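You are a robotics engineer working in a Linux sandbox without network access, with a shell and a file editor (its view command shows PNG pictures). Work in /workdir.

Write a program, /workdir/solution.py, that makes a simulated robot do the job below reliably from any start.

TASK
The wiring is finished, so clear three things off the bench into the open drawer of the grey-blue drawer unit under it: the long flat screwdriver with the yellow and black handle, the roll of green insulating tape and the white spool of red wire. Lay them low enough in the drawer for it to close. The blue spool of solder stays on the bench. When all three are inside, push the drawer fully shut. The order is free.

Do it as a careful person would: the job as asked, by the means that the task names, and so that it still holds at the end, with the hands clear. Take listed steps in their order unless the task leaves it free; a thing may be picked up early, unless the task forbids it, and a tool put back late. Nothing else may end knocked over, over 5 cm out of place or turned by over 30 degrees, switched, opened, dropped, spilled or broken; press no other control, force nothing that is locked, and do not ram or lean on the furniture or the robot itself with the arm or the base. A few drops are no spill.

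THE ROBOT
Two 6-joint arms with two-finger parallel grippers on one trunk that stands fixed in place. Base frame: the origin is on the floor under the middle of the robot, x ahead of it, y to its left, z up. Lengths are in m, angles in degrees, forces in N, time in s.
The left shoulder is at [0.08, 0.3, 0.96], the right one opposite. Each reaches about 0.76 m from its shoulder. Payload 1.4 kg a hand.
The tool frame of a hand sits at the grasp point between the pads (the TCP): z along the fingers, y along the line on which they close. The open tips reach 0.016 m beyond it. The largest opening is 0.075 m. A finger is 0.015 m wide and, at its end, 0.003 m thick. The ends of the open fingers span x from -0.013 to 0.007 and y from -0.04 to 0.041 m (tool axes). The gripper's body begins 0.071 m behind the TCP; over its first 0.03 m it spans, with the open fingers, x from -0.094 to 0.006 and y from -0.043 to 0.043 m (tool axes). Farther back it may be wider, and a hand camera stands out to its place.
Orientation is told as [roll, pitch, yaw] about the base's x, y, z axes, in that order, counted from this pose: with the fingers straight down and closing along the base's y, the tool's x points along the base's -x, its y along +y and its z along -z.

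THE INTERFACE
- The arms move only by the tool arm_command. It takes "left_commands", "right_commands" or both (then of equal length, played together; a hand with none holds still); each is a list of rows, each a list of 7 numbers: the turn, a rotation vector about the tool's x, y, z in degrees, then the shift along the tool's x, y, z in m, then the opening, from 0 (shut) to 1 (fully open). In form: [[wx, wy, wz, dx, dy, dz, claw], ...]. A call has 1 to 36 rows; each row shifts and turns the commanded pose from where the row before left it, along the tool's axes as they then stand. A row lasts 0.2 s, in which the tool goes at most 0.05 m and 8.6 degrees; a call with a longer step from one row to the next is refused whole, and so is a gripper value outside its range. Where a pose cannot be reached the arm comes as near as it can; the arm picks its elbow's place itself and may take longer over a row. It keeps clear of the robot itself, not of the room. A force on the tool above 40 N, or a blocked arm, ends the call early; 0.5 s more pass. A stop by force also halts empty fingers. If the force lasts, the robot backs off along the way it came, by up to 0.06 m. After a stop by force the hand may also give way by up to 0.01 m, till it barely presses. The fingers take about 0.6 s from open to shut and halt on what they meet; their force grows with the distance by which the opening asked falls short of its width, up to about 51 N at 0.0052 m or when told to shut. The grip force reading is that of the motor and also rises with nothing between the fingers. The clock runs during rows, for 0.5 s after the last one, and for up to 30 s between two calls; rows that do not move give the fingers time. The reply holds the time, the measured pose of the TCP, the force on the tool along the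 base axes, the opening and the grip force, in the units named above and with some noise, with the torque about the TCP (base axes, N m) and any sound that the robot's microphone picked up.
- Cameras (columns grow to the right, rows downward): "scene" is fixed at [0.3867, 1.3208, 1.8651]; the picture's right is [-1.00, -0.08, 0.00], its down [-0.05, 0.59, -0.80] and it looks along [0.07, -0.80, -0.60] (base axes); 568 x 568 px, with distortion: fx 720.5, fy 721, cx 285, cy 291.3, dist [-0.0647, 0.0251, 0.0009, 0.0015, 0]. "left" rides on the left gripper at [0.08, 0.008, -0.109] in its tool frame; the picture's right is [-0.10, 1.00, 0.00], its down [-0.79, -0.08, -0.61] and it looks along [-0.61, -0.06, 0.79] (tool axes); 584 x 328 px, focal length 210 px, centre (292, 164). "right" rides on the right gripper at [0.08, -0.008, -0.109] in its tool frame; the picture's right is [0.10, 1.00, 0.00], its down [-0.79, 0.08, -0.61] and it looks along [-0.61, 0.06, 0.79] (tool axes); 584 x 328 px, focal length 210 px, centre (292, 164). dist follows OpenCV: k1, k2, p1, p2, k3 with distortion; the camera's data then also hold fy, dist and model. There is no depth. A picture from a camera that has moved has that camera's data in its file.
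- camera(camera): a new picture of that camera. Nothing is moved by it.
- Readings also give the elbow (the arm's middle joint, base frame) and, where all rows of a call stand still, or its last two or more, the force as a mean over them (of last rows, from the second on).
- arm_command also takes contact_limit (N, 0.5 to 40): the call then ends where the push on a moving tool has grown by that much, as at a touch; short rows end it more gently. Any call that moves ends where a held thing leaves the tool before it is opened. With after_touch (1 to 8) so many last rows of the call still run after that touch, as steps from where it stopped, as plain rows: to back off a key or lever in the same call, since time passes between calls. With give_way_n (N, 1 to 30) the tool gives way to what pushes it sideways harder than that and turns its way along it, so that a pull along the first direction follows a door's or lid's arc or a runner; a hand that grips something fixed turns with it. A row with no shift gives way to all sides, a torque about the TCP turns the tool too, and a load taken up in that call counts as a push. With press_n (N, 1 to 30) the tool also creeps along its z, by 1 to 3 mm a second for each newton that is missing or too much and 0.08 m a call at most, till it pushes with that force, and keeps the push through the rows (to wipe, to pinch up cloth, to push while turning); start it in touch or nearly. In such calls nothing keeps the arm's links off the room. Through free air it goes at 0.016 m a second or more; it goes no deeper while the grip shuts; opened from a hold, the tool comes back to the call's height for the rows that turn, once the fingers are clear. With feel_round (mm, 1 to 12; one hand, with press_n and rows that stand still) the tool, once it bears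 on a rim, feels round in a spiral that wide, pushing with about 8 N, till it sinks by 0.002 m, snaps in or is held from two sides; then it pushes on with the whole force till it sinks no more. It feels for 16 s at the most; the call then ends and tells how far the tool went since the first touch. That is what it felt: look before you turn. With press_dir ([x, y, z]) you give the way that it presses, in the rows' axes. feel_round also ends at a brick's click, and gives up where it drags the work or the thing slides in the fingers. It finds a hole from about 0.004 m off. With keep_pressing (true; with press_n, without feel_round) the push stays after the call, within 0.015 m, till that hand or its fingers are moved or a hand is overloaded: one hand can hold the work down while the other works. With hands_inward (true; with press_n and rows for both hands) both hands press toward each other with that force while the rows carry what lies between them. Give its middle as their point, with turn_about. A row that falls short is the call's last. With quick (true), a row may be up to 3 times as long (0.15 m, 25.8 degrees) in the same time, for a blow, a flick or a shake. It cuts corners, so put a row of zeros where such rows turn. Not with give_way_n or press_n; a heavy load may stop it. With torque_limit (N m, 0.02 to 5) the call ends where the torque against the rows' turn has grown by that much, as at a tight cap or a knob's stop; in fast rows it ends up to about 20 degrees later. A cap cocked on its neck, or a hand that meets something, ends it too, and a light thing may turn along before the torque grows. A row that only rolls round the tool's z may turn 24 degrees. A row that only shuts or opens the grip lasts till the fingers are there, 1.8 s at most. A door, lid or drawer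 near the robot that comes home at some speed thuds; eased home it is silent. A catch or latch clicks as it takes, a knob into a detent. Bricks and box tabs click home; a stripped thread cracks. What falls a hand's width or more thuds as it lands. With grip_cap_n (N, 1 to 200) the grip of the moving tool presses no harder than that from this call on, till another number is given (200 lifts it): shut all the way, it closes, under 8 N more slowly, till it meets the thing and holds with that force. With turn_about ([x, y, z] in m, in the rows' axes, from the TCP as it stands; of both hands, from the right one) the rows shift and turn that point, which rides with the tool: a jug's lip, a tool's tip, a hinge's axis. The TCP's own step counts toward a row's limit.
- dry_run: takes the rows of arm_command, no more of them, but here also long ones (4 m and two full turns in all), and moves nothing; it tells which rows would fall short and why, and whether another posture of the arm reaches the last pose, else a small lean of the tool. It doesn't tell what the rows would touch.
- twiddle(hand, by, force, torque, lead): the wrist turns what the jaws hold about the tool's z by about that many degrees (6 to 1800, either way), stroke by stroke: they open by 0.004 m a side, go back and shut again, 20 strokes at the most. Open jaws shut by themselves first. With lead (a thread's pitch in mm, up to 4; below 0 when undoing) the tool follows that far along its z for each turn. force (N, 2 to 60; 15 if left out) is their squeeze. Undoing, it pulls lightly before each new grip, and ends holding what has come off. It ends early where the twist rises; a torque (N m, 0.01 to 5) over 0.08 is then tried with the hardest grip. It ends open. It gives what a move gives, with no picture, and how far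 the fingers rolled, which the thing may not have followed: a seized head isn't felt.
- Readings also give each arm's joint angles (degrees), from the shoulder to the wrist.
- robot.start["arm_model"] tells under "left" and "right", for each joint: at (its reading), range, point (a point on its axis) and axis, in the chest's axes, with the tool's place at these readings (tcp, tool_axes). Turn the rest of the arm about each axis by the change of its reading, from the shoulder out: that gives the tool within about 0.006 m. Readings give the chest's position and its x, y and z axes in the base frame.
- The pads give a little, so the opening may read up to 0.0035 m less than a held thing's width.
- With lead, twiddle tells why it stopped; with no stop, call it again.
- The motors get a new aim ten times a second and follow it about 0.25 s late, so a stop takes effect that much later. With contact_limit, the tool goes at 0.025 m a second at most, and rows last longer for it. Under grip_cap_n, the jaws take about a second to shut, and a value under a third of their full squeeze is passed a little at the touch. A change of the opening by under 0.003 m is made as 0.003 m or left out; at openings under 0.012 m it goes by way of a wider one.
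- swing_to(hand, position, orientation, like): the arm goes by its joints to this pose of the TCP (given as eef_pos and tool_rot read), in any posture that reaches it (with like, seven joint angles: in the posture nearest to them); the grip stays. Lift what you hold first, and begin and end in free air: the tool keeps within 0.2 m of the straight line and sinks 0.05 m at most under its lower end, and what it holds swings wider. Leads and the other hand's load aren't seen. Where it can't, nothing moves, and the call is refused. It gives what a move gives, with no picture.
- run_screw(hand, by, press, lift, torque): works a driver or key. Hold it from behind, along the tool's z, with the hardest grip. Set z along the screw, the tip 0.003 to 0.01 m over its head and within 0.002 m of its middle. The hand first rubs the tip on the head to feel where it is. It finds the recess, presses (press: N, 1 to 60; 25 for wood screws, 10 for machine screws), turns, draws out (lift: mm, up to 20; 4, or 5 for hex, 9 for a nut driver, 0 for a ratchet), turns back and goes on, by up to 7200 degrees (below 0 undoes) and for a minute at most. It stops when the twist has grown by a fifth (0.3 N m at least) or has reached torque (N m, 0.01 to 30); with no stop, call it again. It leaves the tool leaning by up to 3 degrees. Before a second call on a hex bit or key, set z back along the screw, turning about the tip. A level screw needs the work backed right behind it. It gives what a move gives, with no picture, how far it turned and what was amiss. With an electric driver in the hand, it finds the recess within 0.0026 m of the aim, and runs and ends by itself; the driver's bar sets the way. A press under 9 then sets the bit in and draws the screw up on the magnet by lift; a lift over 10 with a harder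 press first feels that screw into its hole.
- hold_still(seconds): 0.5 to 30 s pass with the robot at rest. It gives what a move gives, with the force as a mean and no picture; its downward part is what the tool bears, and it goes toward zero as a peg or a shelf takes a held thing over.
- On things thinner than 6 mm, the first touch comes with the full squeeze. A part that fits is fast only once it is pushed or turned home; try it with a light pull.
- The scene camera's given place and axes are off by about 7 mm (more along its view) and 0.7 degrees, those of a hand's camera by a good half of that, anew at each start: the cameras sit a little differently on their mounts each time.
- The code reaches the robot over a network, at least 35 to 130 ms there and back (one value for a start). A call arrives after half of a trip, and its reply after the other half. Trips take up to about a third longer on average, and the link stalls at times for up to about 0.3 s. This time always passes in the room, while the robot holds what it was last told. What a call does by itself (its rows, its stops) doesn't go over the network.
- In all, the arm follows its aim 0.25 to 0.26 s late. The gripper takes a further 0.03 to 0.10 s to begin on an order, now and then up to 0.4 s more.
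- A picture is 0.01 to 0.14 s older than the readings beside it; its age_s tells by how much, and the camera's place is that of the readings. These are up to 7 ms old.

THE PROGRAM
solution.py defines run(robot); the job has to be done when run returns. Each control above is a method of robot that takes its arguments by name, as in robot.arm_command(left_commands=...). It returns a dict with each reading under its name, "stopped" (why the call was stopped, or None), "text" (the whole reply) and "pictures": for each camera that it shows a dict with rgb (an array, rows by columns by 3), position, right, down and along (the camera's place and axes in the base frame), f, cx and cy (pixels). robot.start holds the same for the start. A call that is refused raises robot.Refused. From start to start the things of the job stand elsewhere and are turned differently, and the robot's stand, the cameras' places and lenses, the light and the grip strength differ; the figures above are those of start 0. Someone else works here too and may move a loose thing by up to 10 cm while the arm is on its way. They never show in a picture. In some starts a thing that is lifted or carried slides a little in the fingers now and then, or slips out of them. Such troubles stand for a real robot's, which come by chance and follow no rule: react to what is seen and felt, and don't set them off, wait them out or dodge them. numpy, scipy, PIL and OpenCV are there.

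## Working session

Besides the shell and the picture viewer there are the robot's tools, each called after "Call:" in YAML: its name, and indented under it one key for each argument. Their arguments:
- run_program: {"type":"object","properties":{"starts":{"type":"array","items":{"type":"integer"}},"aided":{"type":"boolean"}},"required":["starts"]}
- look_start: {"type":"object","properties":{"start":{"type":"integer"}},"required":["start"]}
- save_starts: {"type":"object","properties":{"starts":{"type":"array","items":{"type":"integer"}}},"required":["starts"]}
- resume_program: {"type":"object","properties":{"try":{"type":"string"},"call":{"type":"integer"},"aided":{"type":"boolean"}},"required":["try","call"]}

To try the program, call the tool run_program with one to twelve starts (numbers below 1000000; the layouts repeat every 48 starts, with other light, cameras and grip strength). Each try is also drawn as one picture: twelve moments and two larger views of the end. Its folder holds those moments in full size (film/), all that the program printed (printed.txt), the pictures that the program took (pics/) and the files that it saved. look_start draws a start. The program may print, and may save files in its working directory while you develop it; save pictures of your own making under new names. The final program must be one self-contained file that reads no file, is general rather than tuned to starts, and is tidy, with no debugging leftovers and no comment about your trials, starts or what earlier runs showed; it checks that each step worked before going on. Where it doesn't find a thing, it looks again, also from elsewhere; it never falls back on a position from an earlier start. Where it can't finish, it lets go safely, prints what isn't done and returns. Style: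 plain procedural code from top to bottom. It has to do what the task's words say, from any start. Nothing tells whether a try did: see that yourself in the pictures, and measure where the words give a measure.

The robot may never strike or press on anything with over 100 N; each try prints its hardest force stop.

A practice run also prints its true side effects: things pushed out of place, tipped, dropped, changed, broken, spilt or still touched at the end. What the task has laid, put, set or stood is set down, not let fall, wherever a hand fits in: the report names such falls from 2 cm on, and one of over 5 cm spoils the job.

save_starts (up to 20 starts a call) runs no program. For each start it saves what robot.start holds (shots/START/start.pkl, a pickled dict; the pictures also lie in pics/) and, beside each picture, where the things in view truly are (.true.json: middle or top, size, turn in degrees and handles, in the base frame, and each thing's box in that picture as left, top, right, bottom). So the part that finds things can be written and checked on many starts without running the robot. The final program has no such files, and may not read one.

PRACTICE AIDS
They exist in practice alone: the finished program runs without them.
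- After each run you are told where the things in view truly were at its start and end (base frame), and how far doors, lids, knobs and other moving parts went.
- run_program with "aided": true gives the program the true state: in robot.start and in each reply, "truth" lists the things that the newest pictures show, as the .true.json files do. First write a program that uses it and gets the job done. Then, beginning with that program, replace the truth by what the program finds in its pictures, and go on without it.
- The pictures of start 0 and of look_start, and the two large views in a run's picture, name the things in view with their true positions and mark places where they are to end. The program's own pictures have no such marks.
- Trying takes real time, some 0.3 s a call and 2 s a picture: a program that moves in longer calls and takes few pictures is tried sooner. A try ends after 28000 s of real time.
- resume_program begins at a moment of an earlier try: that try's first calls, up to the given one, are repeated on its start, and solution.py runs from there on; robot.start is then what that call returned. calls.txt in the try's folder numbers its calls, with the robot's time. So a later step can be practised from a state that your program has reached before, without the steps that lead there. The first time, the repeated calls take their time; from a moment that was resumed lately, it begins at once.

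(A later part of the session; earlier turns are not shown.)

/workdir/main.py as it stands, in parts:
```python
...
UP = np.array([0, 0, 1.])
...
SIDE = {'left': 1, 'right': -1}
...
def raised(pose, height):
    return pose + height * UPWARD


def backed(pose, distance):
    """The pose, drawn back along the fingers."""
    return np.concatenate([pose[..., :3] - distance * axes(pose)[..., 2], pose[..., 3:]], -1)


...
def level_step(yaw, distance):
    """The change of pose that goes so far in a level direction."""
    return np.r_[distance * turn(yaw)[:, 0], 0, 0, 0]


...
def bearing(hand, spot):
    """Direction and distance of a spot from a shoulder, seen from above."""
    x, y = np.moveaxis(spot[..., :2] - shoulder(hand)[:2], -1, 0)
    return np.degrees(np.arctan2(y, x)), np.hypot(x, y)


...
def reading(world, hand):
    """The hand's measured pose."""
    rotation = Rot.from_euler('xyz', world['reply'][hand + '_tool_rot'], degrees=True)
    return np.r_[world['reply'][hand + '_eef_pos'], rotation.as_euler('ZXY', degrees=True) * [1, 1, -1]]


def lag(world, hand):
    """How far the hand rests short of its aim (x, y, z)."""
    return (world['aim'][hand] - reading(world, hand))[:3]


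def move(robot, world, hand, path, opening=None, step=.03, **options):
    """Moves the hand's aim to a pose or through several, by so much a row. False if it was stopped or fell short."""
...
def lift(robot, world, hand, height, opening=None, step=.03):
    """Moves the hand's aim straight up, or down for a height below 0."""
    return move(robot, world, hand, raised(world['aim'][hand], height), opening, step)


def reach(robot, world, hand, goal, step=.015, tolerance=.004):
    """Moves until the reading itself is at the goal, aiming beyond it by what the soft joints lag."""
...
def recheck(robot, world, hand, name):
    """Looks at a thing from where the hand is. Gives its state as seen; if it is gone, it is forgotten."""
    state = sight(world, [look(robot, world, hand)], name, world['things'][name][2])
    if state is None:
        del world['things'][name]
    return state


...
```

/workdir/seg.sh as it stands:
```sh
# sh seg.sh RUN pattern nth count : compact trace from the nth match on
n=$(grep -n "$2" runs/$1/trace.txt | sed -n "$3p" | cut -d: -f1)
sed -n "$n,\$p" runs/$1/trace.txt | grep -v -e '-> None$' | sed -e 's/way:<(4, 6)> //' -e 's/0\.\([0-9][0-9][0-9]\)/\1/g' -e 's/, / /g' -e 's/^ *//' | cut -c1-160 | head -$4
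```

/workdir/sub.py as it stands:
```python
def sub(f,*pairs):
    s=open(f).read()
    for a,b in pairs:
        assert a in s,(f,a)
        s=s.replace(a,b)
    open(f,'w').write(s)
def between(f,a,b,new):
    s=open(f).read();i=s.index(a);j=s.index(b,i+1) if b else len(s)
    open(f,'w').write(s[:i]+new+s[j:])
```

Call:
run_program:
  starts: [198,218,219,225,226,228,229,230,232,234,236,237]
  aided: true

```text
start 198: the program ran to its end; ended at 231 s after 152 calls; force stops 0; side effects: none; picture: runs/022_start198/film.png
truly, at the start (base frame, m): flat screwdriver middle [0.536, 0.499, 0.865], turned -37.0 degrees; second drawer inside top [0.472, 0.303, 0.503], turned -45.0 degrees; insulating tape middle [0.35, 0.595, 0.859], turned -59.0 degrees; spool of red wire middle [0.654, 0.337, 0.864], turned -27.0 degrees; second drawer middle [0.432, 0.263, 0.511], slid to 0.25 (shut 0.0, open 0.395); new brass piezo disc middle [0.484, 0.654, 0.85], turned -45.0 degrees; small jack plug middle [0.348, 0.937, 0.855], turned -52.0 degrees; mini usb plug middle [0.295, 0.984, 0.854], turned 29.0 degrees; brass tip cleaner middle [0.59, 0.576, 0.859], turned -45.0 degrees; tip cleaner tray middle [0.59, 0.576, 0.854], turned -45.0 degrees; soldering iron cord middle [0.539, 0.875, 0.856]; small clear bag middle [0.278, 1.061, 0.85], its own corners [[0.222, 1.071, 0.85], [0.291, 1.005, 0.85], [0.334, 1.05, 0.85], [0.265, 1.116, 0.85]], 100% lying open
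truly, at the end (base frame, m): flat screwdriver middle [0.6, 0.389, 0.515], turned -1.0 degrees; insulating tape middle [0.501, 0.462, 0.512], turned -165.0 degrees; spool of red wire middle [0.664, 0.305, 0.517], turned -86.0 degrees; second drawer middle [0.609, 0.439, 0.511], slid to -0.0 (shut 0.0, open 0.395); new brass piezo disc middle [0.484, 0.654, 0.85], turned -45.0 degrees; brass tip cleaner middle [0.59, 0.576, 0.859], turned -45.0 degrees; tip cleaner tray middle [0.59, 0.576, 0.854], turned -45.0 degrees; small jack plug middle [0.348, 0.937, 0.855], turned -52.0 degrees
truly, parts that move: second drawer slides from 0 (shut) to 395 (open) mm: 250 at the start, -0 to 250.1 on the way, -0 at the end; top drawer slides from 0 (shut) to 395 (open) mm: 0 at the start, 0 to 0 on the way, 0 at the end; amplifier gain knob turns from 0 (shut) to 270 (open) degrees: 0 at the start, 0 to 0 on the way, 0 at the end; third drawer slides from 0 (shut) to 395 (open) mm: 0 at the start, 0 to 0 on the way, 0 at the end; bottom drawer slides from 0 (shut) to 395 (open) mm: 0 at the start, 0 to 0 on the way, 0 at the end; glue gun trigger turns from 0 (shut) to 24 (open) degrees: -0 at the start, -0 to -0 on the way, -0 at the end; amplifier power key slides from 0 (shut) to 1 (open) mm: -0 at the start, -0 to -0 on the way, -0 at the end

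start 218: the program ran to its end; ended at 187 s after 109 calls; force stops 0; side effects: none; picture: runs/022_start218/film.png
truly, at the start (base frame, m): flat screwdriver middle [0.602, 0.099, 0.865], turned 172.0 degrees; second drawer inside top [0.498, -0.07, 0.503], turned -90.0 degrees; insulating tape middle [0.51, 0.261, 0.859], turned 74.0 degrees; spool of red wire middle [0.645, -0.329, 0.864], turned 6.0 degrees; second drawer middle [0.441, -0.07, 0.511], slid to 0.25 (shut 0.0, open 0.395); new brass piezo disc middle [0.755, 0.17, 0.85], turned -90.0 degrees
truly, at the end (base frame, m): flat screwdriver middle [0.668, -0.035, 0.518], turned 46.0 degrees; spool of red wire middle [0.627, -0.176, 0.517], turned 95.0 degrees; second drawer middle [0.691, -0.07, 0.511], slid to -0.0 (shut 0.0, open 0.395)
truly, parts that move: second drawer slides from 0 (shut) to 395 (open) mm: 250 at the start, -0 to 250 on the way, -0 at the end; top drawer slides from 0 (shut) to 395 (open) mm: 0 at the start, 0 to 0 on the way, 0 at the end; third drawer slides from 0 (shut) to 395 (open) mm: 0 at the start, 0 to 0 on the way, 0 at the end; bottom drawer slides from 0 (shut) to 395 (open) mm: 0 at the start, 0 to 0 on the way, 0 at the end; glue gun trigger turns from 0 (shut) to 24 (open) degrees: -0 at the start, -0 to -0 on the way, -0 at the end; fume fan switch turns from -12 (shut) to 12 (open) degrees: -12 at the start, -12 to -12 on the way, -12 at the end; amplifier gain knob turns from 0 (shut) to 270 (open) degrees: 0 at the start, 0 to 0 on the way, 0 at the end

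start 219: the program ran to its end; ended at 279 s after 178 calls; force stops 0; side effects: none; picture: runs/022_start219/film.png
truly, at the start (base frame, m): flat screwdriver middle [0.569, -0.011, 0.865], turned -95.0 degrees; second drawer inside top [0.498, -0.12, 0.503], turned -90.0 degrees; insulating tape middle [0.684, 0.123, 0.859], turned 104.0 degrees; spool of red wire middle [0.706, -0.185, 0.864], turned -118.0 degrees; second drawer middle [0.441, -0.12, 0.511], slid to 0.25 (shut 0.0, open 0.395); new brass piezo disc middle [0.755, 0.12, 0.85], turned -90.0 degrees; top drawer middle [0.691, -0.12, 0.616], slid to 0.0 (shut 0.0, open 0.395)
truly, at the end (base frame, m): flat screwdriver middle [0.692, -0.131, 0.518], turned -87.0 degrees; insulating tape middle [0.628, 0.01, 0.512], turned 19.0 degrees; second drawer middle [0.691, -0.12, 0.511], slid to -0.0 (shut 0.0, open 0.395)
truly, parts that move: second drawer slides from 0 (shut) to 395 (open) mm: 250 at the start, 0 to 250 on the way, -0 at the end; top drawer slides from 0 (shut) to 395 (open) mm: 0 at the start, 0 to 0 on the way, 0 at the end; amplifier power key slides from 0 (shut) to 1 (open) mm: -0 at the start, -0 to -0 on the way, -0 at the end; amplifier gain knob turns from 0 (shut) to 270 (open) degrees: 0 at the start, 0 to 0 on the way, 0 at the end; glue gun trigger turns from 0 (shut) to 24 (open) degrees: -0 at the start, -0 to -0 on the way, -0 at the end; third drawer slides from 0 (shut) to 395 (open) mm: 0 at the start, 0 to 0 on the way, 0 at the end; bottom drawer slides from 0 (shut) to 395 (open) mm: 0 at the start, 0 to 0 on the way, 0 at the end

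start 225: the program ran to its end; ended at 204 s after 117 calls; force stops 0; side effects: none; picture: runs/022_start225/film.png
truly, at the start (base frame, m): flat screwdriver middle [0.634, -0.049, 0.865], turned 90.0 degrees; second drawer inside top [0.548, -0.07, 0.503], turned -90.0 degrees; insulating tape middle [0.593, 0.23, 0.859], turned -144.0 degrees; spool of red wire middle [0.707, -0.248, 0.864], turned 162.0 degrees; second drawer middle [0.491, -0.07, 0.511], slid to 0.25 (shut 0.0, open 0.395); new brass piezo disc middle [0.805, 0.17, 0.85], turned -90.0 degrees
truly, at the end (base frame, m): insulating tape middle [0.679, 0.027, 0.512], turned 127.0 degrees; second drawer middle [0.741, -0.07, 0.511], slid to -0.0 (shut 0.0, open 0.395)
truly, parts that move: second drawer slides from 0 (shut) to 395 (open) mm: 250 at the start, 0 to 250 on the way, -0 at the end; top drawer slides from 0 (shut) to 395 (open) mm: 0 at the start, 0 to 0 on the way, 0 at the end; third drawer slides from 0 (shut) to 395 (open) mm: 0 at the start, 0 to 0 on the way, 0 at the end; bottom drawer slides from 0 (shut) to 395 (open) mm: 0 at the start, 0 to 0 on the way, 0 at the end; glue gun trigger turns from 0 (shut) to 24 (open) degrees: -0 at the start, -0 to -0 on the way, -0 at the end; amplifier power key slides from 0 (shut) to 1 (open) mm: -0 at the start, -0 to -0 on the way, -0 at the end; amplifier gain knob turns from 0 (shut) to 270 (open) degrees: 0 at the start, 0 to 0 on the way, 0 at the end

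start 226: the program ran to its end; ended at 188 s after 110 calls; force stops 0; side effects: none; picture: runs/022_start226/film.png
truly, at the start (base frame, m): flat screwdriver middle [0.554, 0.069, 0.865], turned 17.0 degrees; second drawer inside top [0.498, -0.12, 0.503], turned -90.0 degrees; insulating tape middle [0.65, 0.182, 0.859], turned 101.0 degrees; spool of red wire middle [0.55, -0.294, 0.864], turned 135.0 degrees; second drawer middle [0.441, -0.12, 0.511], slid to 0.25 (shut 0.0, open 0.395); new brass piezo disc middle [0.755, 0.12, 0.85], turned -90.0 degrees; top drawer middle [0.691, -0.12, 0.616], slid to 0.0 (shut 0.0, open 0.395); glue stick in the gun middle [0.842, -0.325, 0.865], turned -170.0 degrees
truly, at the end (base frame, m): flat screwdriver middle [0.69, -0.143, 0.518], turned -83.0 degrees; insulating tape middle [0.621, -0.013, 0.512], turned 32.0 degrees; spool of red wire middle [0.63, -0.226, 0.517], turned 46.0 degrees; second drawer middle [0.691, -0.12, 0.511], slid to -0.0 (shut 0.0, open 0.395)
truly, parts that move: second drawer slides from 0 (shut) to 395 (open) mm: 250 at the start, 0 to 250 on the way, -0 at the end; top drawer slides from 0 (shut) to 395 (open) mm: 0 at the start, 0 to 0 on the way, 0 at the end; glue gun trigger turns from 0 (shut) to 24 (open) degrees: -0 at the start, -0 to -0 on the way, -0 at the end; third drawer slides from 0 (shut) to 395 (open) mm: 0 at the start, 0 to 0 on the way, 0 at the end; bottom drawer slides from 0 (shut) to 395 (open) mm: 0 at the start, 0 to 0 on the way, 0 at the end; amplifier gain knob turns from 0 (shut) to 270 (open) degrees: 0 at the start, 0 to 0 on the way, 0 at the end

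start 228: the program ran to its end; ended at 192 s after 114 calls; force stops 0; side effects: none; picture: runs/022_start228/film.png
truly, at the start (base frame, m): flat screwdriver middle [0.604, 0.092, 0.865], turned 130.0 degrees; second drawer inside top [0.548, -0.02, 0.503], turned -90.0 degrees; insulating tape middle [0.557, 0.295, 0.859], turned 64.0 degrees; spool of red wire middle [0.622, -0.232, 0.864], turned 99.0 degrees; second drawer middle [0.491, -0.02, 0.511], slid to 0.25 (shut 0.0, open 0.395); new brass piezo disc middle [0.805, 0.22, 0.85], turned -90.0 degrees
truly, at the end (base frame, m): flat screwdriver middle [0.711, 0.009, 0.518], turned 55.0 degrees; spool of red wire middle [0.674, -0.13, 0.517], turned 179.0 degrees; second drawer middle [0.741, -0.02, 0.511], slid to -0.0 (shut 0.0, open 0.395)
truly, parts that move: second drawer slides from 0 (shut) to 395 (open) mm: 250 at the start, 0 to 250 on the way, -0 at the end; top drawer slides from 0 (shut) to 395 (open) mm: 0 at the start, 0 to 0 on the way, 0 at the end; third drawer slides from 0 (shut) to 395 (open) mm: 0 at the start, 0 to 0 on the way, 0 at the end; bottom drawer slides from 0 (shut) to 395 (open) mm: 0 at the start, 0 to 0 on the way, 0 at the end; glue gun trigger turns from 0 (shut) to 24 (open) degrees: -0 at the start, -0 to -0 on the way, -0 at the end; amplifier gain knob turns from 0 (shut) to 270 (open) degrees: 0 at the start, 0 to 0 on the way, 0 at the end

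start 229: the program ran to its end; ended at 216 s after 126 calls; force stops 0; side effects: none; picture: runs/022_start229/film.png
truly, at the start (base frame, m): flat screwdriver middle [0.563, -0.045, 0.865], turned -149.0 degrees; second drawer inside top [0.498, -0.02, 0.503], turned -90.0 degrees; insulating tape middle [0.535, 0.297, 0.859], turned 116.0 degrees; spool of red wire middle [0.728, -0.113, 0.864], turned -113.0 degrees; second drawer middle [0.441, -0.02, 0.511], slid to 0.25 (shut 0.0, open 0.395); new brass piezo disc middle [0.755, 0.22, 0.85], turned -90.0 degrees; brass tip cleaner middle [0.775, 0.09, 0.859], turned -90.0 degrees; tip cleaner tray middle [0.775, 0.09, 0.854], turned -90.0 degrees
truly, at the end (base frame, m): flat screwdriver middle [0.636, -0.075, 0.518], turned -60.0 degrees; spool of red wire middle [0.615, -0.153, 0.517], turned -55.0 degrees; second drawer middle [0.691, -0.02, 0.511], slid to -0.0 (shut 0.0, open 0.395)
truly, parts that move: second drawer slides from 0 (shut) to 395 (open) mm: 250 at the start, -0 to 250 on the way, -0 at the end; top drawer slides from 0 (shut) to 395 (open) mm: 0 at the start, 0 to 0 on the way, 0 at the end; third drawer slides from 0 (shut) to 395 (open) mm: 0 at the start, 0 to 0 on the way, 0 at the end; bottom drawer slides from 0 (shut) to 395 (open) mm: 0 at the start, 0 to 0 on the way, 0 at the end; glue gun trigger turns from 0 (shut) to 24 (open) degrees: -0 at the start, -0 to -0 on the way, -0 at the end; amplifier power key slides from 0 (shut) to 1 (open) mm: -0 at the start, -0 to -0 on the way, -0 at the end; amplifier gain knob turns from 0 (shut) to 270 (open) degrees: 0 at the start, 0 to 0 on the way, 0 at the end

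start 230: the program ran to its end; ended at 204 s after 112 calls; force stops 0; side effects: none; picture: runs/022_start230/film.png
truly, at the start (base frame, m): flat screwdriver middle [0.549, -0.147, 0.865], turned 141.0 degrees; second drawer inside top [0.498, -0.12, 0.503], turned -90.0 degrees; insulating tape middle [0.503, 0.153, 0.859], turned -15.0 degrees; spool of red wire middle [0.555, -0.285, 0.864], turned 136.0 degrees; second drawer middle [0.441, -0.12, 0.511], slid to 0.25 (shut 0.0, open 0.395); new brass piezo disc middle [0.755, 0.12, 0.85], turned -90.0 degrees; top drawer middle [0.691, -0.12, 0.616], slid to 0.0 (shut 0.0, open 0.395)
truly, at the end (base frame, m): insulating tape middle [0.631, -0.022, 0.512], turned -82.0 degrees; second drawer middle [0.691, -0.12, 0.511], slid to -0.0 (shut 0.0, open 0.395)
truly, parts that move: second drawer slides from 0 (shut) to 395 (open) mm: 250 at the start, -0 to 250.2 on the way, -0 at the end; top drawer slides from 0 (shut) to 395 (open) mm: 0 at the start, 0 to 0 on the way, 0 at the end; third drawer slides from 0 (shut) to 395 (open) mm: 0 at the start, 0 to 0 on the way, 0 at the end; bottom drawer slides from 0 (shut) to 395 (open) mm: 0 at the start, 0 to 0 on the way, 0 at the end; glue gun trigger turns from 0 (shut) to 24 (open) degrees: -0 at the start, -0 to -0 on the way, -0 at the end; amplifier power key slides from 0 (shut) to 1 (open) mm: -0 at the start, -0 to -0 on the way, -0 at the end; amplifier gain knob turns from 0 (shut) to 270 (open) degrees: 0 at the start, 0 to 0 on the way, 0 at the end

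start 232: the program ran to its end; ended at 240 s after 141 calls; force stops 0; side effects: none; picture: runs/022_start232/film.png
truly, at the start (base frame, m): flat screwdriver middle [0.587, -0.035, 0.865], turned -136.0 degrees; second drawer inside top [0.548, -0.07, 0.503], turned -90.0 degrees; insulating tape middle [0.587, 0.298, 0.859], turned -109.0 degrees; spool of red wire middle [0.697, -0.244, 0.864], turned -50.0 degrees; second drawer middle [0.491, -0.07, 0.511], slid to 0.25 (shut 0.0, open 0.395); new brass piezo disc middle [0.805, 0.17, 0.85], turned -90.0 degrees
truly, at the end (base frame, m): insulating tape middle [0.68, 0.022, 0.512], turned 156.0 degrees; second drawer middle [0.741, -0.07, 0.511], slid to -0.0 (shut 0.0, open 0.395)
truly, parts that move: second drawer slides from 0 (shut) to 395 (open) mm: 250 at the start, -0 to 250 on the way, -0 at the end; top drawer slides from 0 (shut) to 395 (open) mm: 0 at the start, 0 to 0 on the way, 0 at the end; third drawer slides from 0 (shut) to 395 (open) mm: 0 at the start, 0 to 0 on the way, 0 at the end; bottom drawer slides from 0 (shut) to 395 (open) mm: 0 at the start, 0 to 0 on the way, 0 at the end; glue gun trigger turns from 0 (shut) to 24 (open) degrees: -0 at the start, -0 to -0 on the way, -0 at the end; amplifier power key slides from 0 (shut) to 1 (open) mm: -0 at the start, -0 to -0 on the way, -0 at the end; amplifier gain knob turns from 0 (shut) to 270 (open) degrees: 0 at the start, 0 to 0 on the way, 0 at the end

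start 234: the program ran to its end; ended at 191 s after 118 calls; force stops 0; side effects: none; picture: runs/022_start234/film.png
truly, at the start (base frame, m): flat screwdriver middle [0.467, 0.497, 0.865], turned -84.0 degrees; second drawer inside top [0.472, 0.373, 0.503], turned -45.0 degrees; insulating tape middle [0.341, 0.626, 0.859], turned 165.0 degrees; spool of red wire middle [0.6, 0.246, 0.864], turned 114.0 degrees; second drawer middle [0.432, 0.333, 0.511], slid to 0.25 (shut 0.0, open 0.395); new brass piezo disc middle [0.484, 0.725, 0.85], turned -45.0 degrees; brass tip cleaner middle [0.59, 0.647, 0.859], turned -45.0 degrees; tip cleaner tray middle [0.59, 0.647, 0.854], turned -45.0 degrees; small jack plug middle [0.348, 1.007, 0.855], turned -52.0 degrees; mini usb plug middle [0.295, 1.055, 0.854], turned 29.0 degrees
truly, at the end (base frame, m): spool of red wire middle [0.647, 0.374, 0.517], turned 69.0 degrees; second drawer middle [0.609, 0.51, 0.511], slid to -0.0 (shut 0.0, open 0.395); new brass piezo disc middle [0.484, 0.725, 0.85], turned -45.0 degrees; brass tip cleaner middle [0.59, 0.647, 0.859], turned -45.0 degrees; tip cleaner tray middle [0.59, 0.647, 0.854], turned -45.0 degrees
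truly, parts that move: second drawer slides from 0 (shut) to 395 (open) mm: 250 at the start, -0 to 250 on the way, -0 at the end; top drawer slides from 0 (shut) to 395 (open) mm: 0 at the start, 0 to 0 on the way, 0 at the end; glue gun trigger turns from 0 (shut) to 24 (open) degrees: -0 at the start, -0 to -0 on the way, -0 at the end; amplifier gain knob turns from 0 (shut) to 270 (open) degrees: 0 at the start, 0 to 0 on the way, 0 at the end; third drawer slides from 0 (shut) to 395 (open) mm: 0 at the start, 0 to 0 on the way, 0 at the end; bottom drawer slides from 0 (shut) to 395 (open) mm: 0 at the start, 0 to 0 on the way, 0 at the end

start 236: the program ran to its end; ended at 211 s after 126 calls; force stops 0; side effects: none; picture: runs/022_start236/film.png
truly, at the start (base frame, m): flat screwdriver middle [0.671, -0.059, 0.865], turned -12.0 degrees; second drawer inside top [0.598, -0.07, 0.503], turned -90.0 degrees; insulating tape middle [0.735, 0.292, 0.859], turned -130.0 degrees; spool of red wire middle [0.687, -0.321, 0.864], turned 8.0 degrees; second drawer middle [0.541, -0.07, 0.511], slid to 0.25 (shut 0.0, open 0.395)
truly, at the end (base frame, m): flat screwdriver middle [0.749, -0.116, 0.518], turned -79.0 degrees; insulating tape middle [0.713, 0.047, 0.512], turned 143.0 degrees; spool of red wire middle [0.719, -0.17, 0.517], turned 97.0 degrees; second drawer middle [0.791, -0.07, 0.511], slid to -0.0 (shut 0.0, open 0.395)
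truly, parts that move: second drawer slides from 0 (shut) to 395 (open) mm: 250 at the start, 0 to 250 on the way, -0 at the end; glue gun trigger turns from 0 (shut) to 24 (open) degrees: -0 at the start, -0 to -0 on the way, -0 at the end; top drawer slides from 0 (shut) to 395 (open) mm: 0 at the start, 0 to 0 on the way, 0 at the end; third drawer slides from 0 (shut) to 395 (open) mm: 0 at the start, 0 to 0 on the way, 0 at the end; bottom drawer slides from 0 (shut) to 395 (open) mm: 0 at the start, 0 to 0 on the way, 0 at the end

start 237: the program ran to its end; ended at 203 s after 116 calls; force stops 0; side effects: none; picture: runs/022_start237/film.png
truly, at the start (base frame, m): flat screwdriver middle [0.576, 0.063, 0.865], turned -160.0 degrees; second drawer inside top [0.498, -0.02, 0.503], turned -90.0 degrees; insulating tape middle [0.593, 0.298, 0.859], turned -123.0 degrees; spool of red wire middle [0.691, -0.173, 0.864], turned -81.0 degrees; second drawer middle [0.441, -0.02, 0.511], slid to 0.25 (shut 0.0, open 0.395); new brass piezo disc middle [0.755, 0.22, 0.85], turned -90.0 degrees; brass tip cleaner middle [0.775, 0.09, 0.859], turned -90.0 degrees; tip cleaner tray middle [0.775, 0.09, 0.854], turned -90.0 degrees
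truly, at the end (base frame, m): flat screwdriver middle [0.648, 0.009, 0.518], turned 63.0 degrees; second drawer middle [0.691, -0.02, 0.511], slid to -0.0 (shut 0.0, open 0.395)
truly, parts that move: second drawer slides from 0 (shut) to 395 (open) mm: 250 at the start, 0 to 250 on the way, -0 at the end; top drawer slides from 0 (shut) to 395 (open) mm: 0 at the start, 0 to 0 on the way, 0 at the end; third drawer slides from 0 (shut) to 395 (open) mm: 0 at the start, 0 to 0 on the way, 0 at the end; bottom drawer slides from 0 (shut) to 395 (open) mm: 0 at the start, 0 to 0 on the way, 0 at the end; amplifier power key slides from 0 (shut) to 1 (open) mm: -0 at the start, -0 to -0 on the way, -0 at the end; glue gun trigger turns from 0 (shut) to 24 (open) degrees: -0 at the start, -0 to -0 on the way, -0 at the end; amplifier gain knob turns from 0 (shut) to 270 (open) degrees: 0 at the start, 0 to 0 on the way, 0 at the end; fume fan switch turns from -12 (shut) to 12 (open) degrees: -12 at the start, -12 to -12 on the way, -12 at the end
```

```bash
cd /workdir && python summ.py 022 | cut -c1-190; cat m2.txt
```

```text
198 Ttax Tta Sta Tta Sta Tta Sta Tsp Ssp Tsc Ssc Tsc Ssc~30.9>29.1 Dc | ta z512 gap43, sp z517 gap-0, sc z515 gap26, bench 9,-4,-0
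      Sta #28 >> ['stopped in row 7 (left hand): the held thing left the tool; the commanded pose is now the measured one']
      Sta #40 >> ['stopped in row 6 (left hand): the held thing left the tool; the commanded pose is now the measured one']
      Ssc #102 >> ['stopped in row 6 (left hand): the held thing left the tool; the commanded pose is now the measured one']
218 Tta Sta Tsp Ssp Tsc Ssc Dc | ta z512 gap29, sp z517 gap28, sc z518 gap19, bench -2,-10,-0
219 Tsc Ssc Pta Tta Sta Tta Sta Psp Psp Psp Psp Psp Tsp Ssp Dc | ta z512 gap5, sp z517 gap27, sc z518 gap47, bench -4,-9,0
      Sta #56 >> ['stopped in row 7 (left hand): the held thing left the tool; the commanded pose is now the measured one']
225 Tta Sta Tsc Ssc Psp Tsp Ssp Dc | ta z512 gap37, sp z517 gap29, sc z518 gap17, bench 2,-8,0
226 Tsp Ssp Ttax Tsc Ssc Tta Sta Dc | ta z512 gap28, sp z517 gap28, sc z518 gap35, bench -5,-9,2
228 Tta Sta Tsp Ssp Tsc Ssc Dc | ta z512 gap37, sp z517 gap24, sc z518 gap41, bench -2,-9,-1
229 Tta Sta Tsc Ssc Psp Tsp Ssp~58.2>0.0 Dc | ta z512 gap28, sp z517 gap1, sc z518 gap16, bench -6,-1,-0
230 Tta Sta~60.9>59.1 Tsp Ssp Tsc Ssc Dc | ta z512 gap36, sp z517 gap17, sc z518 gap19, bench 0,-22,-0
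232 Tta Sta Psp Tsp Ssp Wsc Tsc Ssc Dc | ta z512 gap43, sp z517 gap29, sc z518 gap25, bench 5,-15,0
234 Tspx Tsc Ssc Tta Sta Tsp Ssp Dc | ta z512 gap16, sp z517 gap12, sc z518 gap16, bench -13,2,-0
236 Tspx Tsp Ssp Tsc Ssc Pta Tta Sta Dc | ta z512 gap17, sp z517 gap34, sc z518 gap15, bench -8,-1,-0
237 Tta Sta Tsc Ssc Tsp Ssp Dc | ta z512 gap35, sp z517 gap29, sc z518 gap40, bench -10,-10,0
32 ok Pta Sta32 moved Psp Ssp27 Psc Ssc-1
```

```bash
cd /workdir && sh seg.sh 022_start229 "^store spool" 1 24 | cut -c1-130; echo; sh seg.sh 022_start219 "^pull_nearer spool" 1 70 | grep -v -e picture -e best_sto -e "^park" | cut -c1-120 | head -48
```

```text
store spool {score:032 hand:right hold:(0,019) width:061 opening:075 grasp:[594 -153 869 20 0 30] state:[368 -142 503 90 0 -0]}
#83 t137.8 r move [589 -160 944 20 -0 31] off [-2 0 -17] [0 0 -2] F[0 0 -4] w58.2 g22 elb49
#84 t141.3 r move [338 -145 925 90 0 30] off [4 -1 -4] [-1 0 -1] F[3 1 1] w58.0 g22 elb113
#85 t144.5 r move [338 -145 615 90 0 30] off [1 -1 1] [0 0 -1] F[-1 0 2] w58.0 g22 elb127
#86 t146.2 r move [368 -145 563 90 0 30] off [3 0 1] [0 0 -1] F[-2 0 3] w58.0 g22 elb113
set_down right spool [368 -145 522 90 0 30]
#87 t147.0 r move [365 -145 556 90 0 30] off [3 1 2] [0 0 0] F[-2 0 2] w58.0 g22 elb113
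#88 t148.2 r move [365 -145 541 90 0 30] off [2 1 1] [0 0 0] F[-2 0 6] w58.0 g22 elb111
#89 t148.9 r move [365 -145 536 90 0 30] off [4 2 2] [0 0 0] F[0 1 4] w58.0 g22 elb110
#90 t149.7 r move [365 -145 531 90 0 30] off [3 1 2] [0 0 0] F[-2 0 3] w58.0 g22 elb109
#91 t150.4 r move [365 -145 526 90 0 30] off [3 1 2] [0 0 0] F[-3 0 5] w58.0 g22 elb108
#92 t151.2 r move [365 -145 521 90 0 30] off [3 1 2] [0 0 0] F[-1 0 2] w58.0 g21 elb107
#93 t151.9 r move [365 -145 516 90 0 30] off [10 4 6] [0 -1 0] F[-2 -1 7] w58.0 g22 elb106
#94 t153.5 r move [365 -145 524 90 0 30] off [5 4 0] [0 0 1] F[2 2 0] w75.0 g0 elb107
#95 t155.2 r move [365 -153 577 90 0 30] off [-2 2 -5] [0 1 1] F[1 1 -3] w75.0 g0 elb116
#96 picture 21 right
#97 t156.7 r move [338 -145 615 90 0 30] off [-1 -2 -6] [0 1 0] F[2 0 -4] w75.0 g0 elb126
#98 picture 22 right
see spool ([370 -153 509 91 -1 0],373) err [4 0 6]
see spool ([368 -152 519 88 3 1],345) err [2 1 16]
inspect spool [368 -142 503]
park 
#99 t159.6 r move [338 -145 925 90 0 30] off [-1 0 -6] [0 1 0] F[0 -1 -4] w75.0 g0 elb114
#100 t165.7 r move [180 -560 990 -65 0 0] off [3 2 -1] [1 0 1] F[1 -2 1] w0.0 g1 elb89

pull_nearer spool {score:-214 hand:right first:[704 -179 889 -79 45 0] last:[615 -196 889 -79 45 0]}
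#81 t129.1 l move [340 -006 925 -90 0 25] off [-1 3 -8] [-1 -1 0] F[3 -3 -2] w75.0 g0 elb91
#82 t135.4 l move [180 560 990 65 0 0] off [1 -1 1] [-1 0 1] F[-2 -4 -3] w0.0 g11 elb88
#83 t140.1 r move [635 -192 959 -79 45 0] off [-5 -1 0] [0 0 0] F[-9 -1 -1] w0.0 g38 elb82
see spool ([711 -182 859 6 -1 4],999) err [5 3 9]
#85 t142.0 r move [702 -183 924 -79 45 0] off [-1 0 6] [0 1 0] F[-12 -1 -2] w0.0 g38 elb56
#86 t142.8 r move [699 -184 917 -79 45 0] off [-1 1 1] [0 0 0] F[8 0 1] w0.0 g38 elb58
#87 t143.6 r move [699 -185 922 -79 45 0] off [-2 1 -5] [0 0 0] F[-11 -1 -1] w0.0 g38 elb58
see spool ([712 -182 862 0 -1 3],999) err [6 3 12]
#89 t144.9 r move [715 -183 914 -79 45 0] off [-1 1 5] [0 1 0] F[-10 -1 0] w0.0 g38 elb49
#90 t146.1 r move [714 -183 904 -79 45 0] off [0 1 8] [0 0 0] F[-9 0 1] w0.0 g38 elb50
#91 t147.7 r move [714 -183 876 -79 45 0] off [6 2 24] [0 3 0] F[1 -1 4] w0.0 g38 elb53
#92 t150.9 r move [616 -197 876 -79 45 0] off [3 4 -3] [0 0 0] F[8 1 -1] w0.0 g38 elb96
#93 t152.5 r move [616 -197 936 -79 45 0] off [-2 3 -12] [0 -1 0] F[0 0 -2] w0.0 g38 elb91
#94 t153.7 r move [567 -206 976 -79 45 0] off [2 2 -4] [0 0 0] F[8 1 0] w0.0 g38 elb100
see spool ([711 -184 856 4 -1 4],993) err [6 0 6]
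plan_pull spool -> {score:-215 hand:right first:[712 -184 888 -80 48 0] last:[624 -199 888 -80 48 0]} (0.8s)
pull_nearer spool {score:-215 hand:right first:[712 -184 888 -80 48 0] last:[624 -199 888 -80 48 0]}
#96 t155.9 r move [643 -196 958 -80 48 0] off [-2 -1 0] [0 0 0] F[-1 0 -1] w0.0 g39 elb83
see spool ([710 -181 861 6 -2 4],1.000) err [5 3 11]
#98 t157.7 r move [698 -183 923 -80 48 0] off [-1 0 4] [0 1 0] F[-11 -2 0] w0.0 g38 elb65
see spool ([710 -181 863 -2 -2 3],997) err [5 3 13]
#100 t159.0 r move [712 -181 906 -80 48 0] off [0 0 5] [0 1 0] F[-14 -1 0] w0.0 g38 elb59
#101 t160.6 r move [712 -181 878 -80 48 0] off [5 1 22] [0 3 0] F[-6 -1 4] w0.0 g39 elb61
#102 t163.6 r move [625 -200 878 -80 48 0] off [2 5 -5] [0 0 0] F[6 2 -3] w0.0 g38 elb97
#103 t165.4 r move [625 -200 938 -80 48 0] off [-3 3 -13] [0 -1 0] F[0 1 -3] w0.0 g38 elb92
#104 t166.6 r move [575 -208 978 -80 48 0] off [3 2 -3] [0 0 0] F[6 0 0] w0.0 g38 elb101
see spool ([702 -185 857 7 -1 4],998) err [5 0 7]
plan_pull spool -> {score:-214 hand:right first:[704 -184 889 -80 45 0] last:[615 -200 889 -80 45 0]} (0.8s)
pull_nearer spool {score:-214 hand:right first:[704 -184 889 -80 45 0] last:[615 -200 889 -80 45 0]}
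#106 t168.9 r move [635 -197 959 -80 45 0] off [-1 -2 2] [0 1 0] F[-8 -1 -1] w0.0 g38 elb82
see spool ([702 -181 860 17 -1 4],1.000) err [5 4 10]
#108 t170.6 r move [690 -182 921 -80 45 0] off [-1 -2 5] [1 1 1] F[-12 -2 0] w0.0 g38 elb63
see spool ([702 -181 862 28 -1 3],1.000) err [5 4 12]
#110 t172.0 r move [705 -179 903 -80 45 0] off [-1 -1 5] [1 1 1] F[-6 -2 1] w0.0 g38 elb58
#111 t173.6 r move [705 -179 875 -80 45 0] off [6 0 24] [1 3 1] F[0 0 4] w0.0 g38 elb60
#112 t176.5 r move [616 -198 875 -80 45 0] off [3 4 -3] [0 1 0] F[6 1 -2] w0.0 g38 elb96
#113 t178.3 r move [616 -198 935 -80 45 0] off [-2 4 -14] [0 -1 0] F[6 0 -2] w0.0 g38 elb92
#114 t179.5 r move [567 -207 975 -80 45 0] off [3 3 -6] [0 0 0] F[6 1 0] w0.0 g38 elb100
see spool ([698 -184 857 2 -1 4],999) err [5 0 7]
plan_pull spool -> {score:-214 hand:right first:[700 -184 889 -80 45 0] last:[611 -200 889 -80 45 0]} (0.9s)
pull_nearer spool {score:-214 hand:right first:[700 -184 889 -80 45 0] last:[611 -200 889 -80 45 0]}
#116 t181.9 r move [631 -196 959 -80 45 0] off [-2 0 2] [0 1 0] F[-10 -2 -1] w0.0 g39 elb84
see spool ([698 -180 860 5 -1 4],1.000) err [5 4 10]
#118 t183.6 r move [686 -183 922 -80 45 0] off [0 0 6] [1 1 0] F[-11 -2 -2] w0.0 g38 elb65
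#119 t184.4 r move [685 -183 918 -80 45 0] off [1 0 8] [1 1 0] F[-2 -1 1] w0.0 g38 elb65
see spool ([698 -181 862 2 -1 3],1.000) err [5 3 12]
#121 t185.8 r move [698 -180 901 -80 45 0] off [-1 -1 6] [1 1 0] F[-11 -2 1] w0.0 g38 elb61
```

```bash
cd /workdir && sh seg.sh 022_start219 "^pull_nearer spool" 4 40 | grep -v -e best_sto -e "^park" | cut -c1-120 | sed -n 9,36p; cat > pulls.py <<'E'
# how far each pull really moved its thing, against the plan
import glob,re,sys,numpy as np
for run in sorted(glob.glob('runs/01[3-9]_*')+glob.glob('runs/02[0-9]_*')+glob.glob('runs/03[0-9]_*')):
    if len(sys.argv)>1 and not run.startswith('runs/'+sys.argv[1]): continue
    try: T=open(run+'/trace.txt').read()
    except Exception: continue
    for m in re.finditer(r'^pull_nearer (\w+) .*hand:(\w).*first:\[(.*?)\] last:\[(.*?)\].*\n((?: .*\n)*)',T,re.M):
        n,h,a,b,body=m.groups();a,b=(np.array(x.split(),float) for x in (a,b))
        S=[(np.array(x.split(),float),e) for x,e in re.findall(r'see \w+ \(\[(.*?)\],[\d.]+\) err (\[.*?\])',body)]
        M=re.findall(r'move \[(.*?)\] off \[(.*?)\] \[(.*?)\]',body)
        if len(S)<3: continue
        if len(M)<6: continue
        moved=np.linalg.norm(S[-1][0][:2]-S[-2][0][:2]);plan=np.linalg.norm((a-b)[:2])
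        print(run[5:8],run.split('start')[1],n[:2],h,f'bank{a[4]:.0f} plan{plan*1000:.0f} moved{moved*1000:.0f} err{S[-2][1]} press[{M[-4][1]}] end[{M[-3][1]}]'.replace(', ',' '), 'FAIL' if moved<.4*plan else '')
E
python pulls.py > o0.txt; for n in sp ta sc; do echo $n $(grep -c " $n " o0.txt) $(grep " $n " o0.txt | grep -c FAIL); done; grep FAIL o0.txt | grep -v " sc "; grep " sp " o0.txt | grep -v FAIL | tail -22
```

```text
#121 t185.8 r move [698 -180 901 -80 45 0] off [-1 -1 6] [1 1 0] F[-11 -2 1] w0.0 g38 elb61
#122 t187.3 r move [698 -180 873 -80 45 0] off [8 1 26] [0 4 0] F[0 0 3] w0.0 g38 elb63
#123 t190.3 r move [610 -200 873 -80 45 0] off [5 4 -1] [0 1 0] F[8 1 -2] w0.0 g38 elb99
#124 t191.9 r move [610 -200 933 -80 45 0] off [-3 3 -12] [0 -1 0] F[0 1 -4] w0.0 g38 elb94
#125 t193.1 r move [561 -209 973 -80 45 0] off [3 2 -4] [0 0 0] F[7 0 -1] w0.0 g38 elb102
#126 picture 33 right
see spool ([690 -184 857 4 -1 4],999) err [6 0 7]
plan_pull spool -> {score:-212 hand:right first:[692 -183 889 -80 42 0] last:[624 -196 889 -80 42 0]} (0.8s)
pull_nearer spool {score:-212 hand:right first:[692 -183 889 -80 42 0] last:[624 -196 889 -80 42 0]}
#127 t196.0 r move [624 -196 959 -80 42 0] off [-2 0 2] [0 1 1] F[-11 -2 -1] w0.0 g39 elb82
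#128 picture 34 right
see spool ([690 -180 859 4 -2 4],1.000) err [6 4 9]
#129 t197.7 r move [679 -182 922 -80 42 0] off [0 -1 4] [0 1 0] F[-12 -1 -1] w0.0 g38 elb62
#130 picture 35 right
see spool ([690 -181 862 15 -1 3],997) err [6 3 12]
#131 t199.1 r move [692 -179 905 -80 42 0] off [-2 -1 3] [0 0 0] F[-7 -1 1] w0.0 g38 elb58
#132 t200.7 r move [692 -179 877 -80 42 0] off [7 1 23] [0 3 0] F[0 0 5] w0.0 g38 elb59
#133 t203.1 r move [623 -195 877 -80 42 0] off [19 7 23] [0 5 0] F[10 1 1] w0.0 g38 elb88
#134 t204.9 r move [623 -195 937 -80 42 0] off [-2 3 -12] [0 -1 0] F[4 2 -3] w0.0 g38 elb84
#135 t206.1 r move [574 -204 977 -80 42 0] off [3 3 -5] [0 0 0] F[9 1 0] w0.0 g38 elb93
#136 picture 36 right
see spool ([624 -190 861 -2 -1 3],997) err [5 1 11]
take spool {score:031 hand:right hold:(0,019) width:061 opening:075 grasp:[621 -190 869 10 0 35] state:[341 -208 503 0 0
#137 t212.5 r move [576 -198 955 10 0 35] off [-1 -1 3] [0 0 0] F[1 0 2] w74.7 g0 elb69
#138 picture 37 right
see spool ([619 -188 851 -3 -3 3],998) err [0 3 1]
#139 t214.7 r move [596 -192 896 10 0 35] off [1 -2 5] [0 0 0] F[-1 -1 2] w74.7 g0 elb70
#140 picture 38 right
sp 32 8
ta 24 2
sc 50 25
015 47 sp r bank48 plan90 moved18 err[3 4 6] press[7 -2 28] end[5 0 1] FAIL
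015 47 sp r bank45 plan90 moved12 err[3 4 6] press[7 -1 26] end[5 -2 -1] FAIL
016 76 ta l bank66 plan130 moved12 err[5 -1 -3] press[6 -2 29] end[9 -1 15] FAIL
016 76 ta l bank57 plan130 moved5 err[3 -5 -3] press[8 0 29] end[9 0 10] FAIL
019 70 sp r bank48 plan90 moved5 err[7 0 5] press[-3 -2 1] end[-1 -2 5] FAIL
021 163 sp r bank42 plan71 moved21 err[6 1 -2] press[8 1 27] end[18 5 25] FAIL
022 219 sp r bank45 plan91 moved2 err[6 3 12] press[6 2 24] end[3 4 -3] FAIL
022 219 sp r bank48 plan89 moved9 err[5 3 13] press[5 1 22] end[2 5 -5] FAIL
022 219 sp r bank45 plan90 moved5 err[5 4 12] press[6 0 24] end[3 4 -3] FAIL
022 219 sp r bank45 plan90 moved9 err[5 3 12] press[8 1 26] end[5 4 -1] FAIL
014 30 sp r bank69 plan130 moved120 err[-3 -4 20] press[6 0 35] end[13 2 34] 
014 32 sp r bank54 plan130 moved125 err[-3 5 7] press[6 -1 24] end[15 0 23] 
015 22 sp r bank48 plan110 moved90 err[-6 5 8] press[9 -2 28] end[18 4 27] 
015 30 sp r bank69 plan130 moved106 err[-3 -5 20] press[5 1 34] end[13 1 34] 
015 30 sp r bank42 plan70 moved66 err[2 -1 12] press[13 -1 34] end[22 4 34] 
015 32 sp r bank48 plan110 moved75 err[-3 5 7] press[6 -1 24] end[17 1 23] 
015 47 sp r bank42 plan90 moved75 err[3 2 5] press[10 -2 27] end[19 -2 24] 
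016 70 sp r bank48 plan110 moved109 err[6 2 6] press[7 3 25] end[15 8 21] 
016 73 sp r bank39 plan70 moved76 err[-5 2 12] press[9 1 23] end[18 4 23] 
016 78 sp r bank-42 plan70 moved73 err[-1 -5 15] press[10 -1 31] end[23 1 31] 
017 135 sp r bank63 plan130 moved123 err[5 0 4] press[6 1 28] end[14 4 26] 
019 70 sp r bank69 plan131 moved116 err[4 0 10] press[5 -1 27] end[12 5 26] 
020 147 sp r bank54 plan130 moved126 err[-2 9 1] press[8 0 28] end[16 5 27] 
021 149 sp r bank51 plan110 moved108 err[-3 1 11] press[7 -2 27] end[15 -1 26] 
021 157 sp r bank45 plan90 moved68 err[-3 7 7] press[8 -1 26] end[18 2 25] 
021 161 sp r bank51 plan110 moved98 err[8 1 -12] press[10 -1 30] end[21 4 29] 
021 163 sp r bank39 plan69 moved55 err[5 1 -3] press[9 0 24] end[18 2 19] 
021 165 sp r bank51 plan111 moved107 err[0 4 6] press[7 -1 25] end[16 4 24] 
022 219 sp r bank42 plan69 moved67 err[6 3 12] press[7 1 23] end[19 7 23] 
022 225 sp r bank-42 plan90 moved91 err[0 -5 6] press[9 2 29] end[20 1 28] 
022 229 sp r bank-54 plan130 moved138 err[-1 4 16] press[8 5 28] end[17 5 26] 
022 232 sp r bank39 plan69 moved58 err[5 -5 -5] press[11 0 29] end[22 2 28] 
```

```bash
cd /workdir && grep "^bench" runs/022_start219/trace.txt | cut -c1-200; sed -n 84,86p runs/022_start219/calls.txt | cut -c1-150; cat > e1.py <<'E'

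def run(robot):
    world = dict(reply=robot.start, busy='right', claw=dict.fromkeys(SIDE, 0), mount=dict.fromkeys(SIDE, (np.zeros(3), .4)), things={})
    world['aim'] = {hand: reading(world, hand) for hand in SIDE}
    world['bench']=np.array(BENCH);h='right';n='spool';world['things'][n]=home=np.array(HOME)
    def true():
        r=robot.camera(camera=h)
        return np.array([t for t in r['truth'] if 'red wire' in t['name']][0]['centre'])
    for bank,tilt,depth,spot,lat in VARIANTS:
        st=world['things'][n];toward=bearing(h,st)[0];out=level_step(toward,1);side=level_step(toward+90,1)
        def at(st,s,z,bank=bank,tilt=tilt): return backed(np.r_[(st+s*out+lat*side)[:3]+z*UP,toward-90,bank,tilt],.015)
        move(robot,world,h,raised(at(st,spot,.028)-.015*out,.05))
        reach(robot,world,h,raised(at(st,spot,.028)-.015*out,.03));st=recheck(robot,world,h,n);a=true()
        reach(robot,world,h,raised(at(st,spot,.028),.008),.008)
        lift(robot,world,h,-.008-depth,step=.006);l0=lag(world,h)
        move(robot,world,h,world['aim'][h]-.04*out,step=.008);l1=lag(world,h)
        lift(robot,world,h,.06,step=.012);move(robot,world,h,raised(world['aim'][h]-.05*out,.02));b=true();st=recheck(robot,world,h,n)
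        print(bank,tilt,depth,spot,lat,'moved',round(np.linalg.norm((b-a)[:2])*1000),'lag',(l0*1000).round().astype(int),(l1*1000).round().astype(int))
        back=(home-st)@out
        if back>.012:
            lat=0;reach(robot,world,h,raised(at(st,-.05,.014,45,0),.04));reach(robot,world,h,at(st,-.05,.014,45,0))
            move(robot,world,h,world['aim'][h]+(.02+back)*out,step=.008);move(robot,world,h,raised(world['aim'][h]-.04*out,.06));recheck(robot,world,h,n)
BENCH=[.221,-.129,0,0,0,0];HOME=[.711,-.182,.85,0,0,0]
VARIANTS=[(45,0,.02,.012,0),(45,0,.008,.012,0),(45,0,.035,.012,0),(52,0,.02,.012,0),(60,0,.02,.012,0),(68,0,.02,.012,0),(40,0,.02,.012,0),(45,12,.02,.012,0),(45,-12,.02,.012,0),
 (45,0,.02,0,0),(45,0,.02,-.008,0),(45,0,.02,.012,.004),(45,0,.02,.012,-.004),(45,0,.02,.012,.014),(45,0,.02,.012,0)]
E
cat main.py e1.py > solution.py
```

```text
bench [0.221 -0.129 0.000 0 0 0] mount {left:([-0.002, -0.002, 0.002],0.674) right:([-0.001, 0.006, 0.0],0.634)}
84 140.1 s camera
85 142.0 s arm_command
86 142.8 s arm_command
```

Call:
resume_program:
  try: "022_start219"
  call: 83
  aided: true

```text
start 219: the program ran to its end; ended at 391 s after 269 calls; force stops 0; side effects: none; picture: runs/023_start219/film.png
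truly, at the start (base frame, m): flat screwdriver middle [0.569, -0.011, 0.865], turned -95.0 degrees; second drawer inside top [0.498, -0.12, 0.503], turned -90.0 degrees; insulating tape middle [0.684, 0.123, 0.859], turned 104.0 degrees; spool of red wire middle [0.706, -0.185, 0.864], turned -118.0 degrees; second drawer middle [0.441, -0.12, 0.511], slid to 0.25 (shut 0.0, open 0.395); new brass piezo disc middle [0.755, 0.12, 0.85], turned -90.0 degrees; top drawer middle [0.691, -0.12, 0.616], slid to 0.0 (shut 0.0, open 0.395)
truly, at the end (base frame, m): flat screwdriver middle [0.442, -0.131, 0.518], turned -87.0 degrees; second drawer inside top [0.498, -0.12, 0.503], turned -90.0 degrees; insulating tape middle [0.378, 0.01, 0.512], turned 19.0 degrees; spool of red wire middle [0.703, -0.172, 0.864], turned -115.0 degrees; second drawer middle [0.442, -0.12, 0.511], slid to 0.2496 (shut 0.0, open 0.395); spool of solder middle [0.83, -0.11, 0.864], turned -90.0 degrees; brass tip cleaner middle [0.775, -0.01, 0.859], turned -90.0 degrees; tip cleaner tray middle [0.775, -0.01, 0.854], turned -90.0 degrees; hot glue gun middle [0.898, -0.264, 0.865], turned 171.0 degrees; glue gun trigger middle [0.89, -0.267, 0.865], turned to -0.0 degrees (shut 0.0, open 24.0); top drawer middle [0.691, -0.12, 0.616], slid to 0.0 (shut 0.0, open 0.395); new brass piezo disc middle [0.755, 0.12, 0.85], turned -90.0 degrees; amplifier power key middle [0.952, -0.071, 0.895], slid to -0.0 (shut 0.0, open 0.001); test amplifier middle [0.985, -0.1, 0.873], turned -90.0 degrees; amplifier gain knob middle [0.982, -0.072, 0.903], turned to 0.0 degrees (shut 0.0, open 270.0); glue gun cord middle [1.005, -0.315, 0.857]
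truly, parts that move: second drawer slides from 0 (shut) to 395 (open) mm: 250 at the start, 249.6 to 250 on the way, 249.6 at the end; top drawer slides from 0 (shut) to 395 (open) mm: 0 at the start, 0 to 0 on the way, 0 at the end; amplifier power key slides from 0 (shut) to 1 (open) mm: -0 at the start, -0 to -0 on the way, -0 at the end; amplifier gain knob turns from 0 (shut) to 270 (open) degrees: 0 at the start, 0 to 0 on the way, 0 at the end; glue gun trigger turns from 0 (shut) to 24 (open) degrees: -0 at the start, -0 to -0 on the way, -0 at the end; third drawer slides from 0 (shut) to 395 (open) mm: 0 at the start, 0 to 0 on the way, 0 at the end; bottom drawer slides from 0 (shut) to 395 (open) mm: 0 at the start, 0 to 0 on the way, 0 at the end
45 0 0.02 0.012 0 moved 4 lag [-11  -3 -26] [-21  -6 -26]
45 0 0.008 0.012 0 moved 26 lag [ -6  -4 -11] [-14  -7 -12]
45 0 0.035 0.012 0 moved 6 lag [-18  -4 -39] [-27  -7 -39]
52 0 0.02 0.012 0 moved 34 lag [-12  -5 -26] [-20  -7 -27]
60 0 0.02 0.012 0 moved 30 lag [-10  -3 -21] [-17  -5 -22]
68 0 0.02 0.012 0 moved 29 lag [-11  -1 -24] [-16  -4 -24]
40 0 0.02 0.012 0 moved 28 lag [-17  -4 -20] [-21  -6 -20]
45 12 0.02 0.012 0 moved 20 lag [-13  -6 -25] [-22  -7 -21]
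45 -12 0.02 0.012 0 moved 18 lag [-14  -6 -15] [-16  -8 -13]
45 0 0.02 0 0 moved 36 lag [-15  -3 -27] [-23  -6 -26]
45 0 0.02 -0.008 0 moved 41 lag [-14  -3 -21] [-21  -7 -21]
45 0 0.02 0.012 0.004 moved 2 lag [-14  -4 -22] [-21  -6 -22]
45 0 0.02 0.012 -0.004 moved 21 lag [-15  -7 -28] [-24  -9 -26]
45 0 0.02 0.012 0.014 moved 4 lag [-13  -2 -23] [-21  -5 -23]
45 0 0.02 0.012 0 moved 22 lag [-16  -4 -29] [-23  -7 -26]
```

```bash
cd /workdir && python - <<'E'
from sub import *
between('e1.py','VARIANTS=',None,"VARIANTS=[(46,0,d,s,l) for d in (.02,.011) for s in (.012,.004,-.004,-.012) for l in (0,.005,-.005)]\n")
sub('e1.py',("world['aim'][h]-.04*out,step=.008","world['aim'][h]-.06*out,step=.008"),(",'lag',(l0*1000).round().astype(int),(l1*1000).round().astype(int)",",round(l0[0]*1000),round(l0[2]*1000),round(l1[0]*1000),round(l1[2]*1000)"),("print(bank,tilt,","print("))
E
cat main.py e1.py > solution.py; grep -n "^pull_nearer spool" -A6 runs/015_start47/trace.txt | head -8 | cut -c1-150;  grep "^bench" runs/015_start47/trace.txt | cut -c1-60
```

```text
73:pull_nearer spool {score:-0.216 hand:right first:[0.722 -0.224 0.888 -83 48 0] last:[0.633 -0.234 0.888 -83 48 0]}
74-  park 
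75-    #43 t60.4 l move [0.180 0.560 0.990 65 0 0] off [1, -4, -1] [-1, 0, 0] F[-2, -5, -2] w0.0 g16 elb89
76-  -> None
77-  #44 t65.0 r move [0.652 -0.232 0.958 -83 48 0] off [-3, -1, 1] [0, 0, 0] F[-10, -1, -2] w0.0 g37 elb82
78-  #45 picture 15 right
79-  see spool ([0.733 -0.228 0.853 1 -1 3],0.993) err [3, 3, 3]
--
bench [0.270 0.032 -0.000 0 0 0] mount {left:([-0.003, -0.00
```

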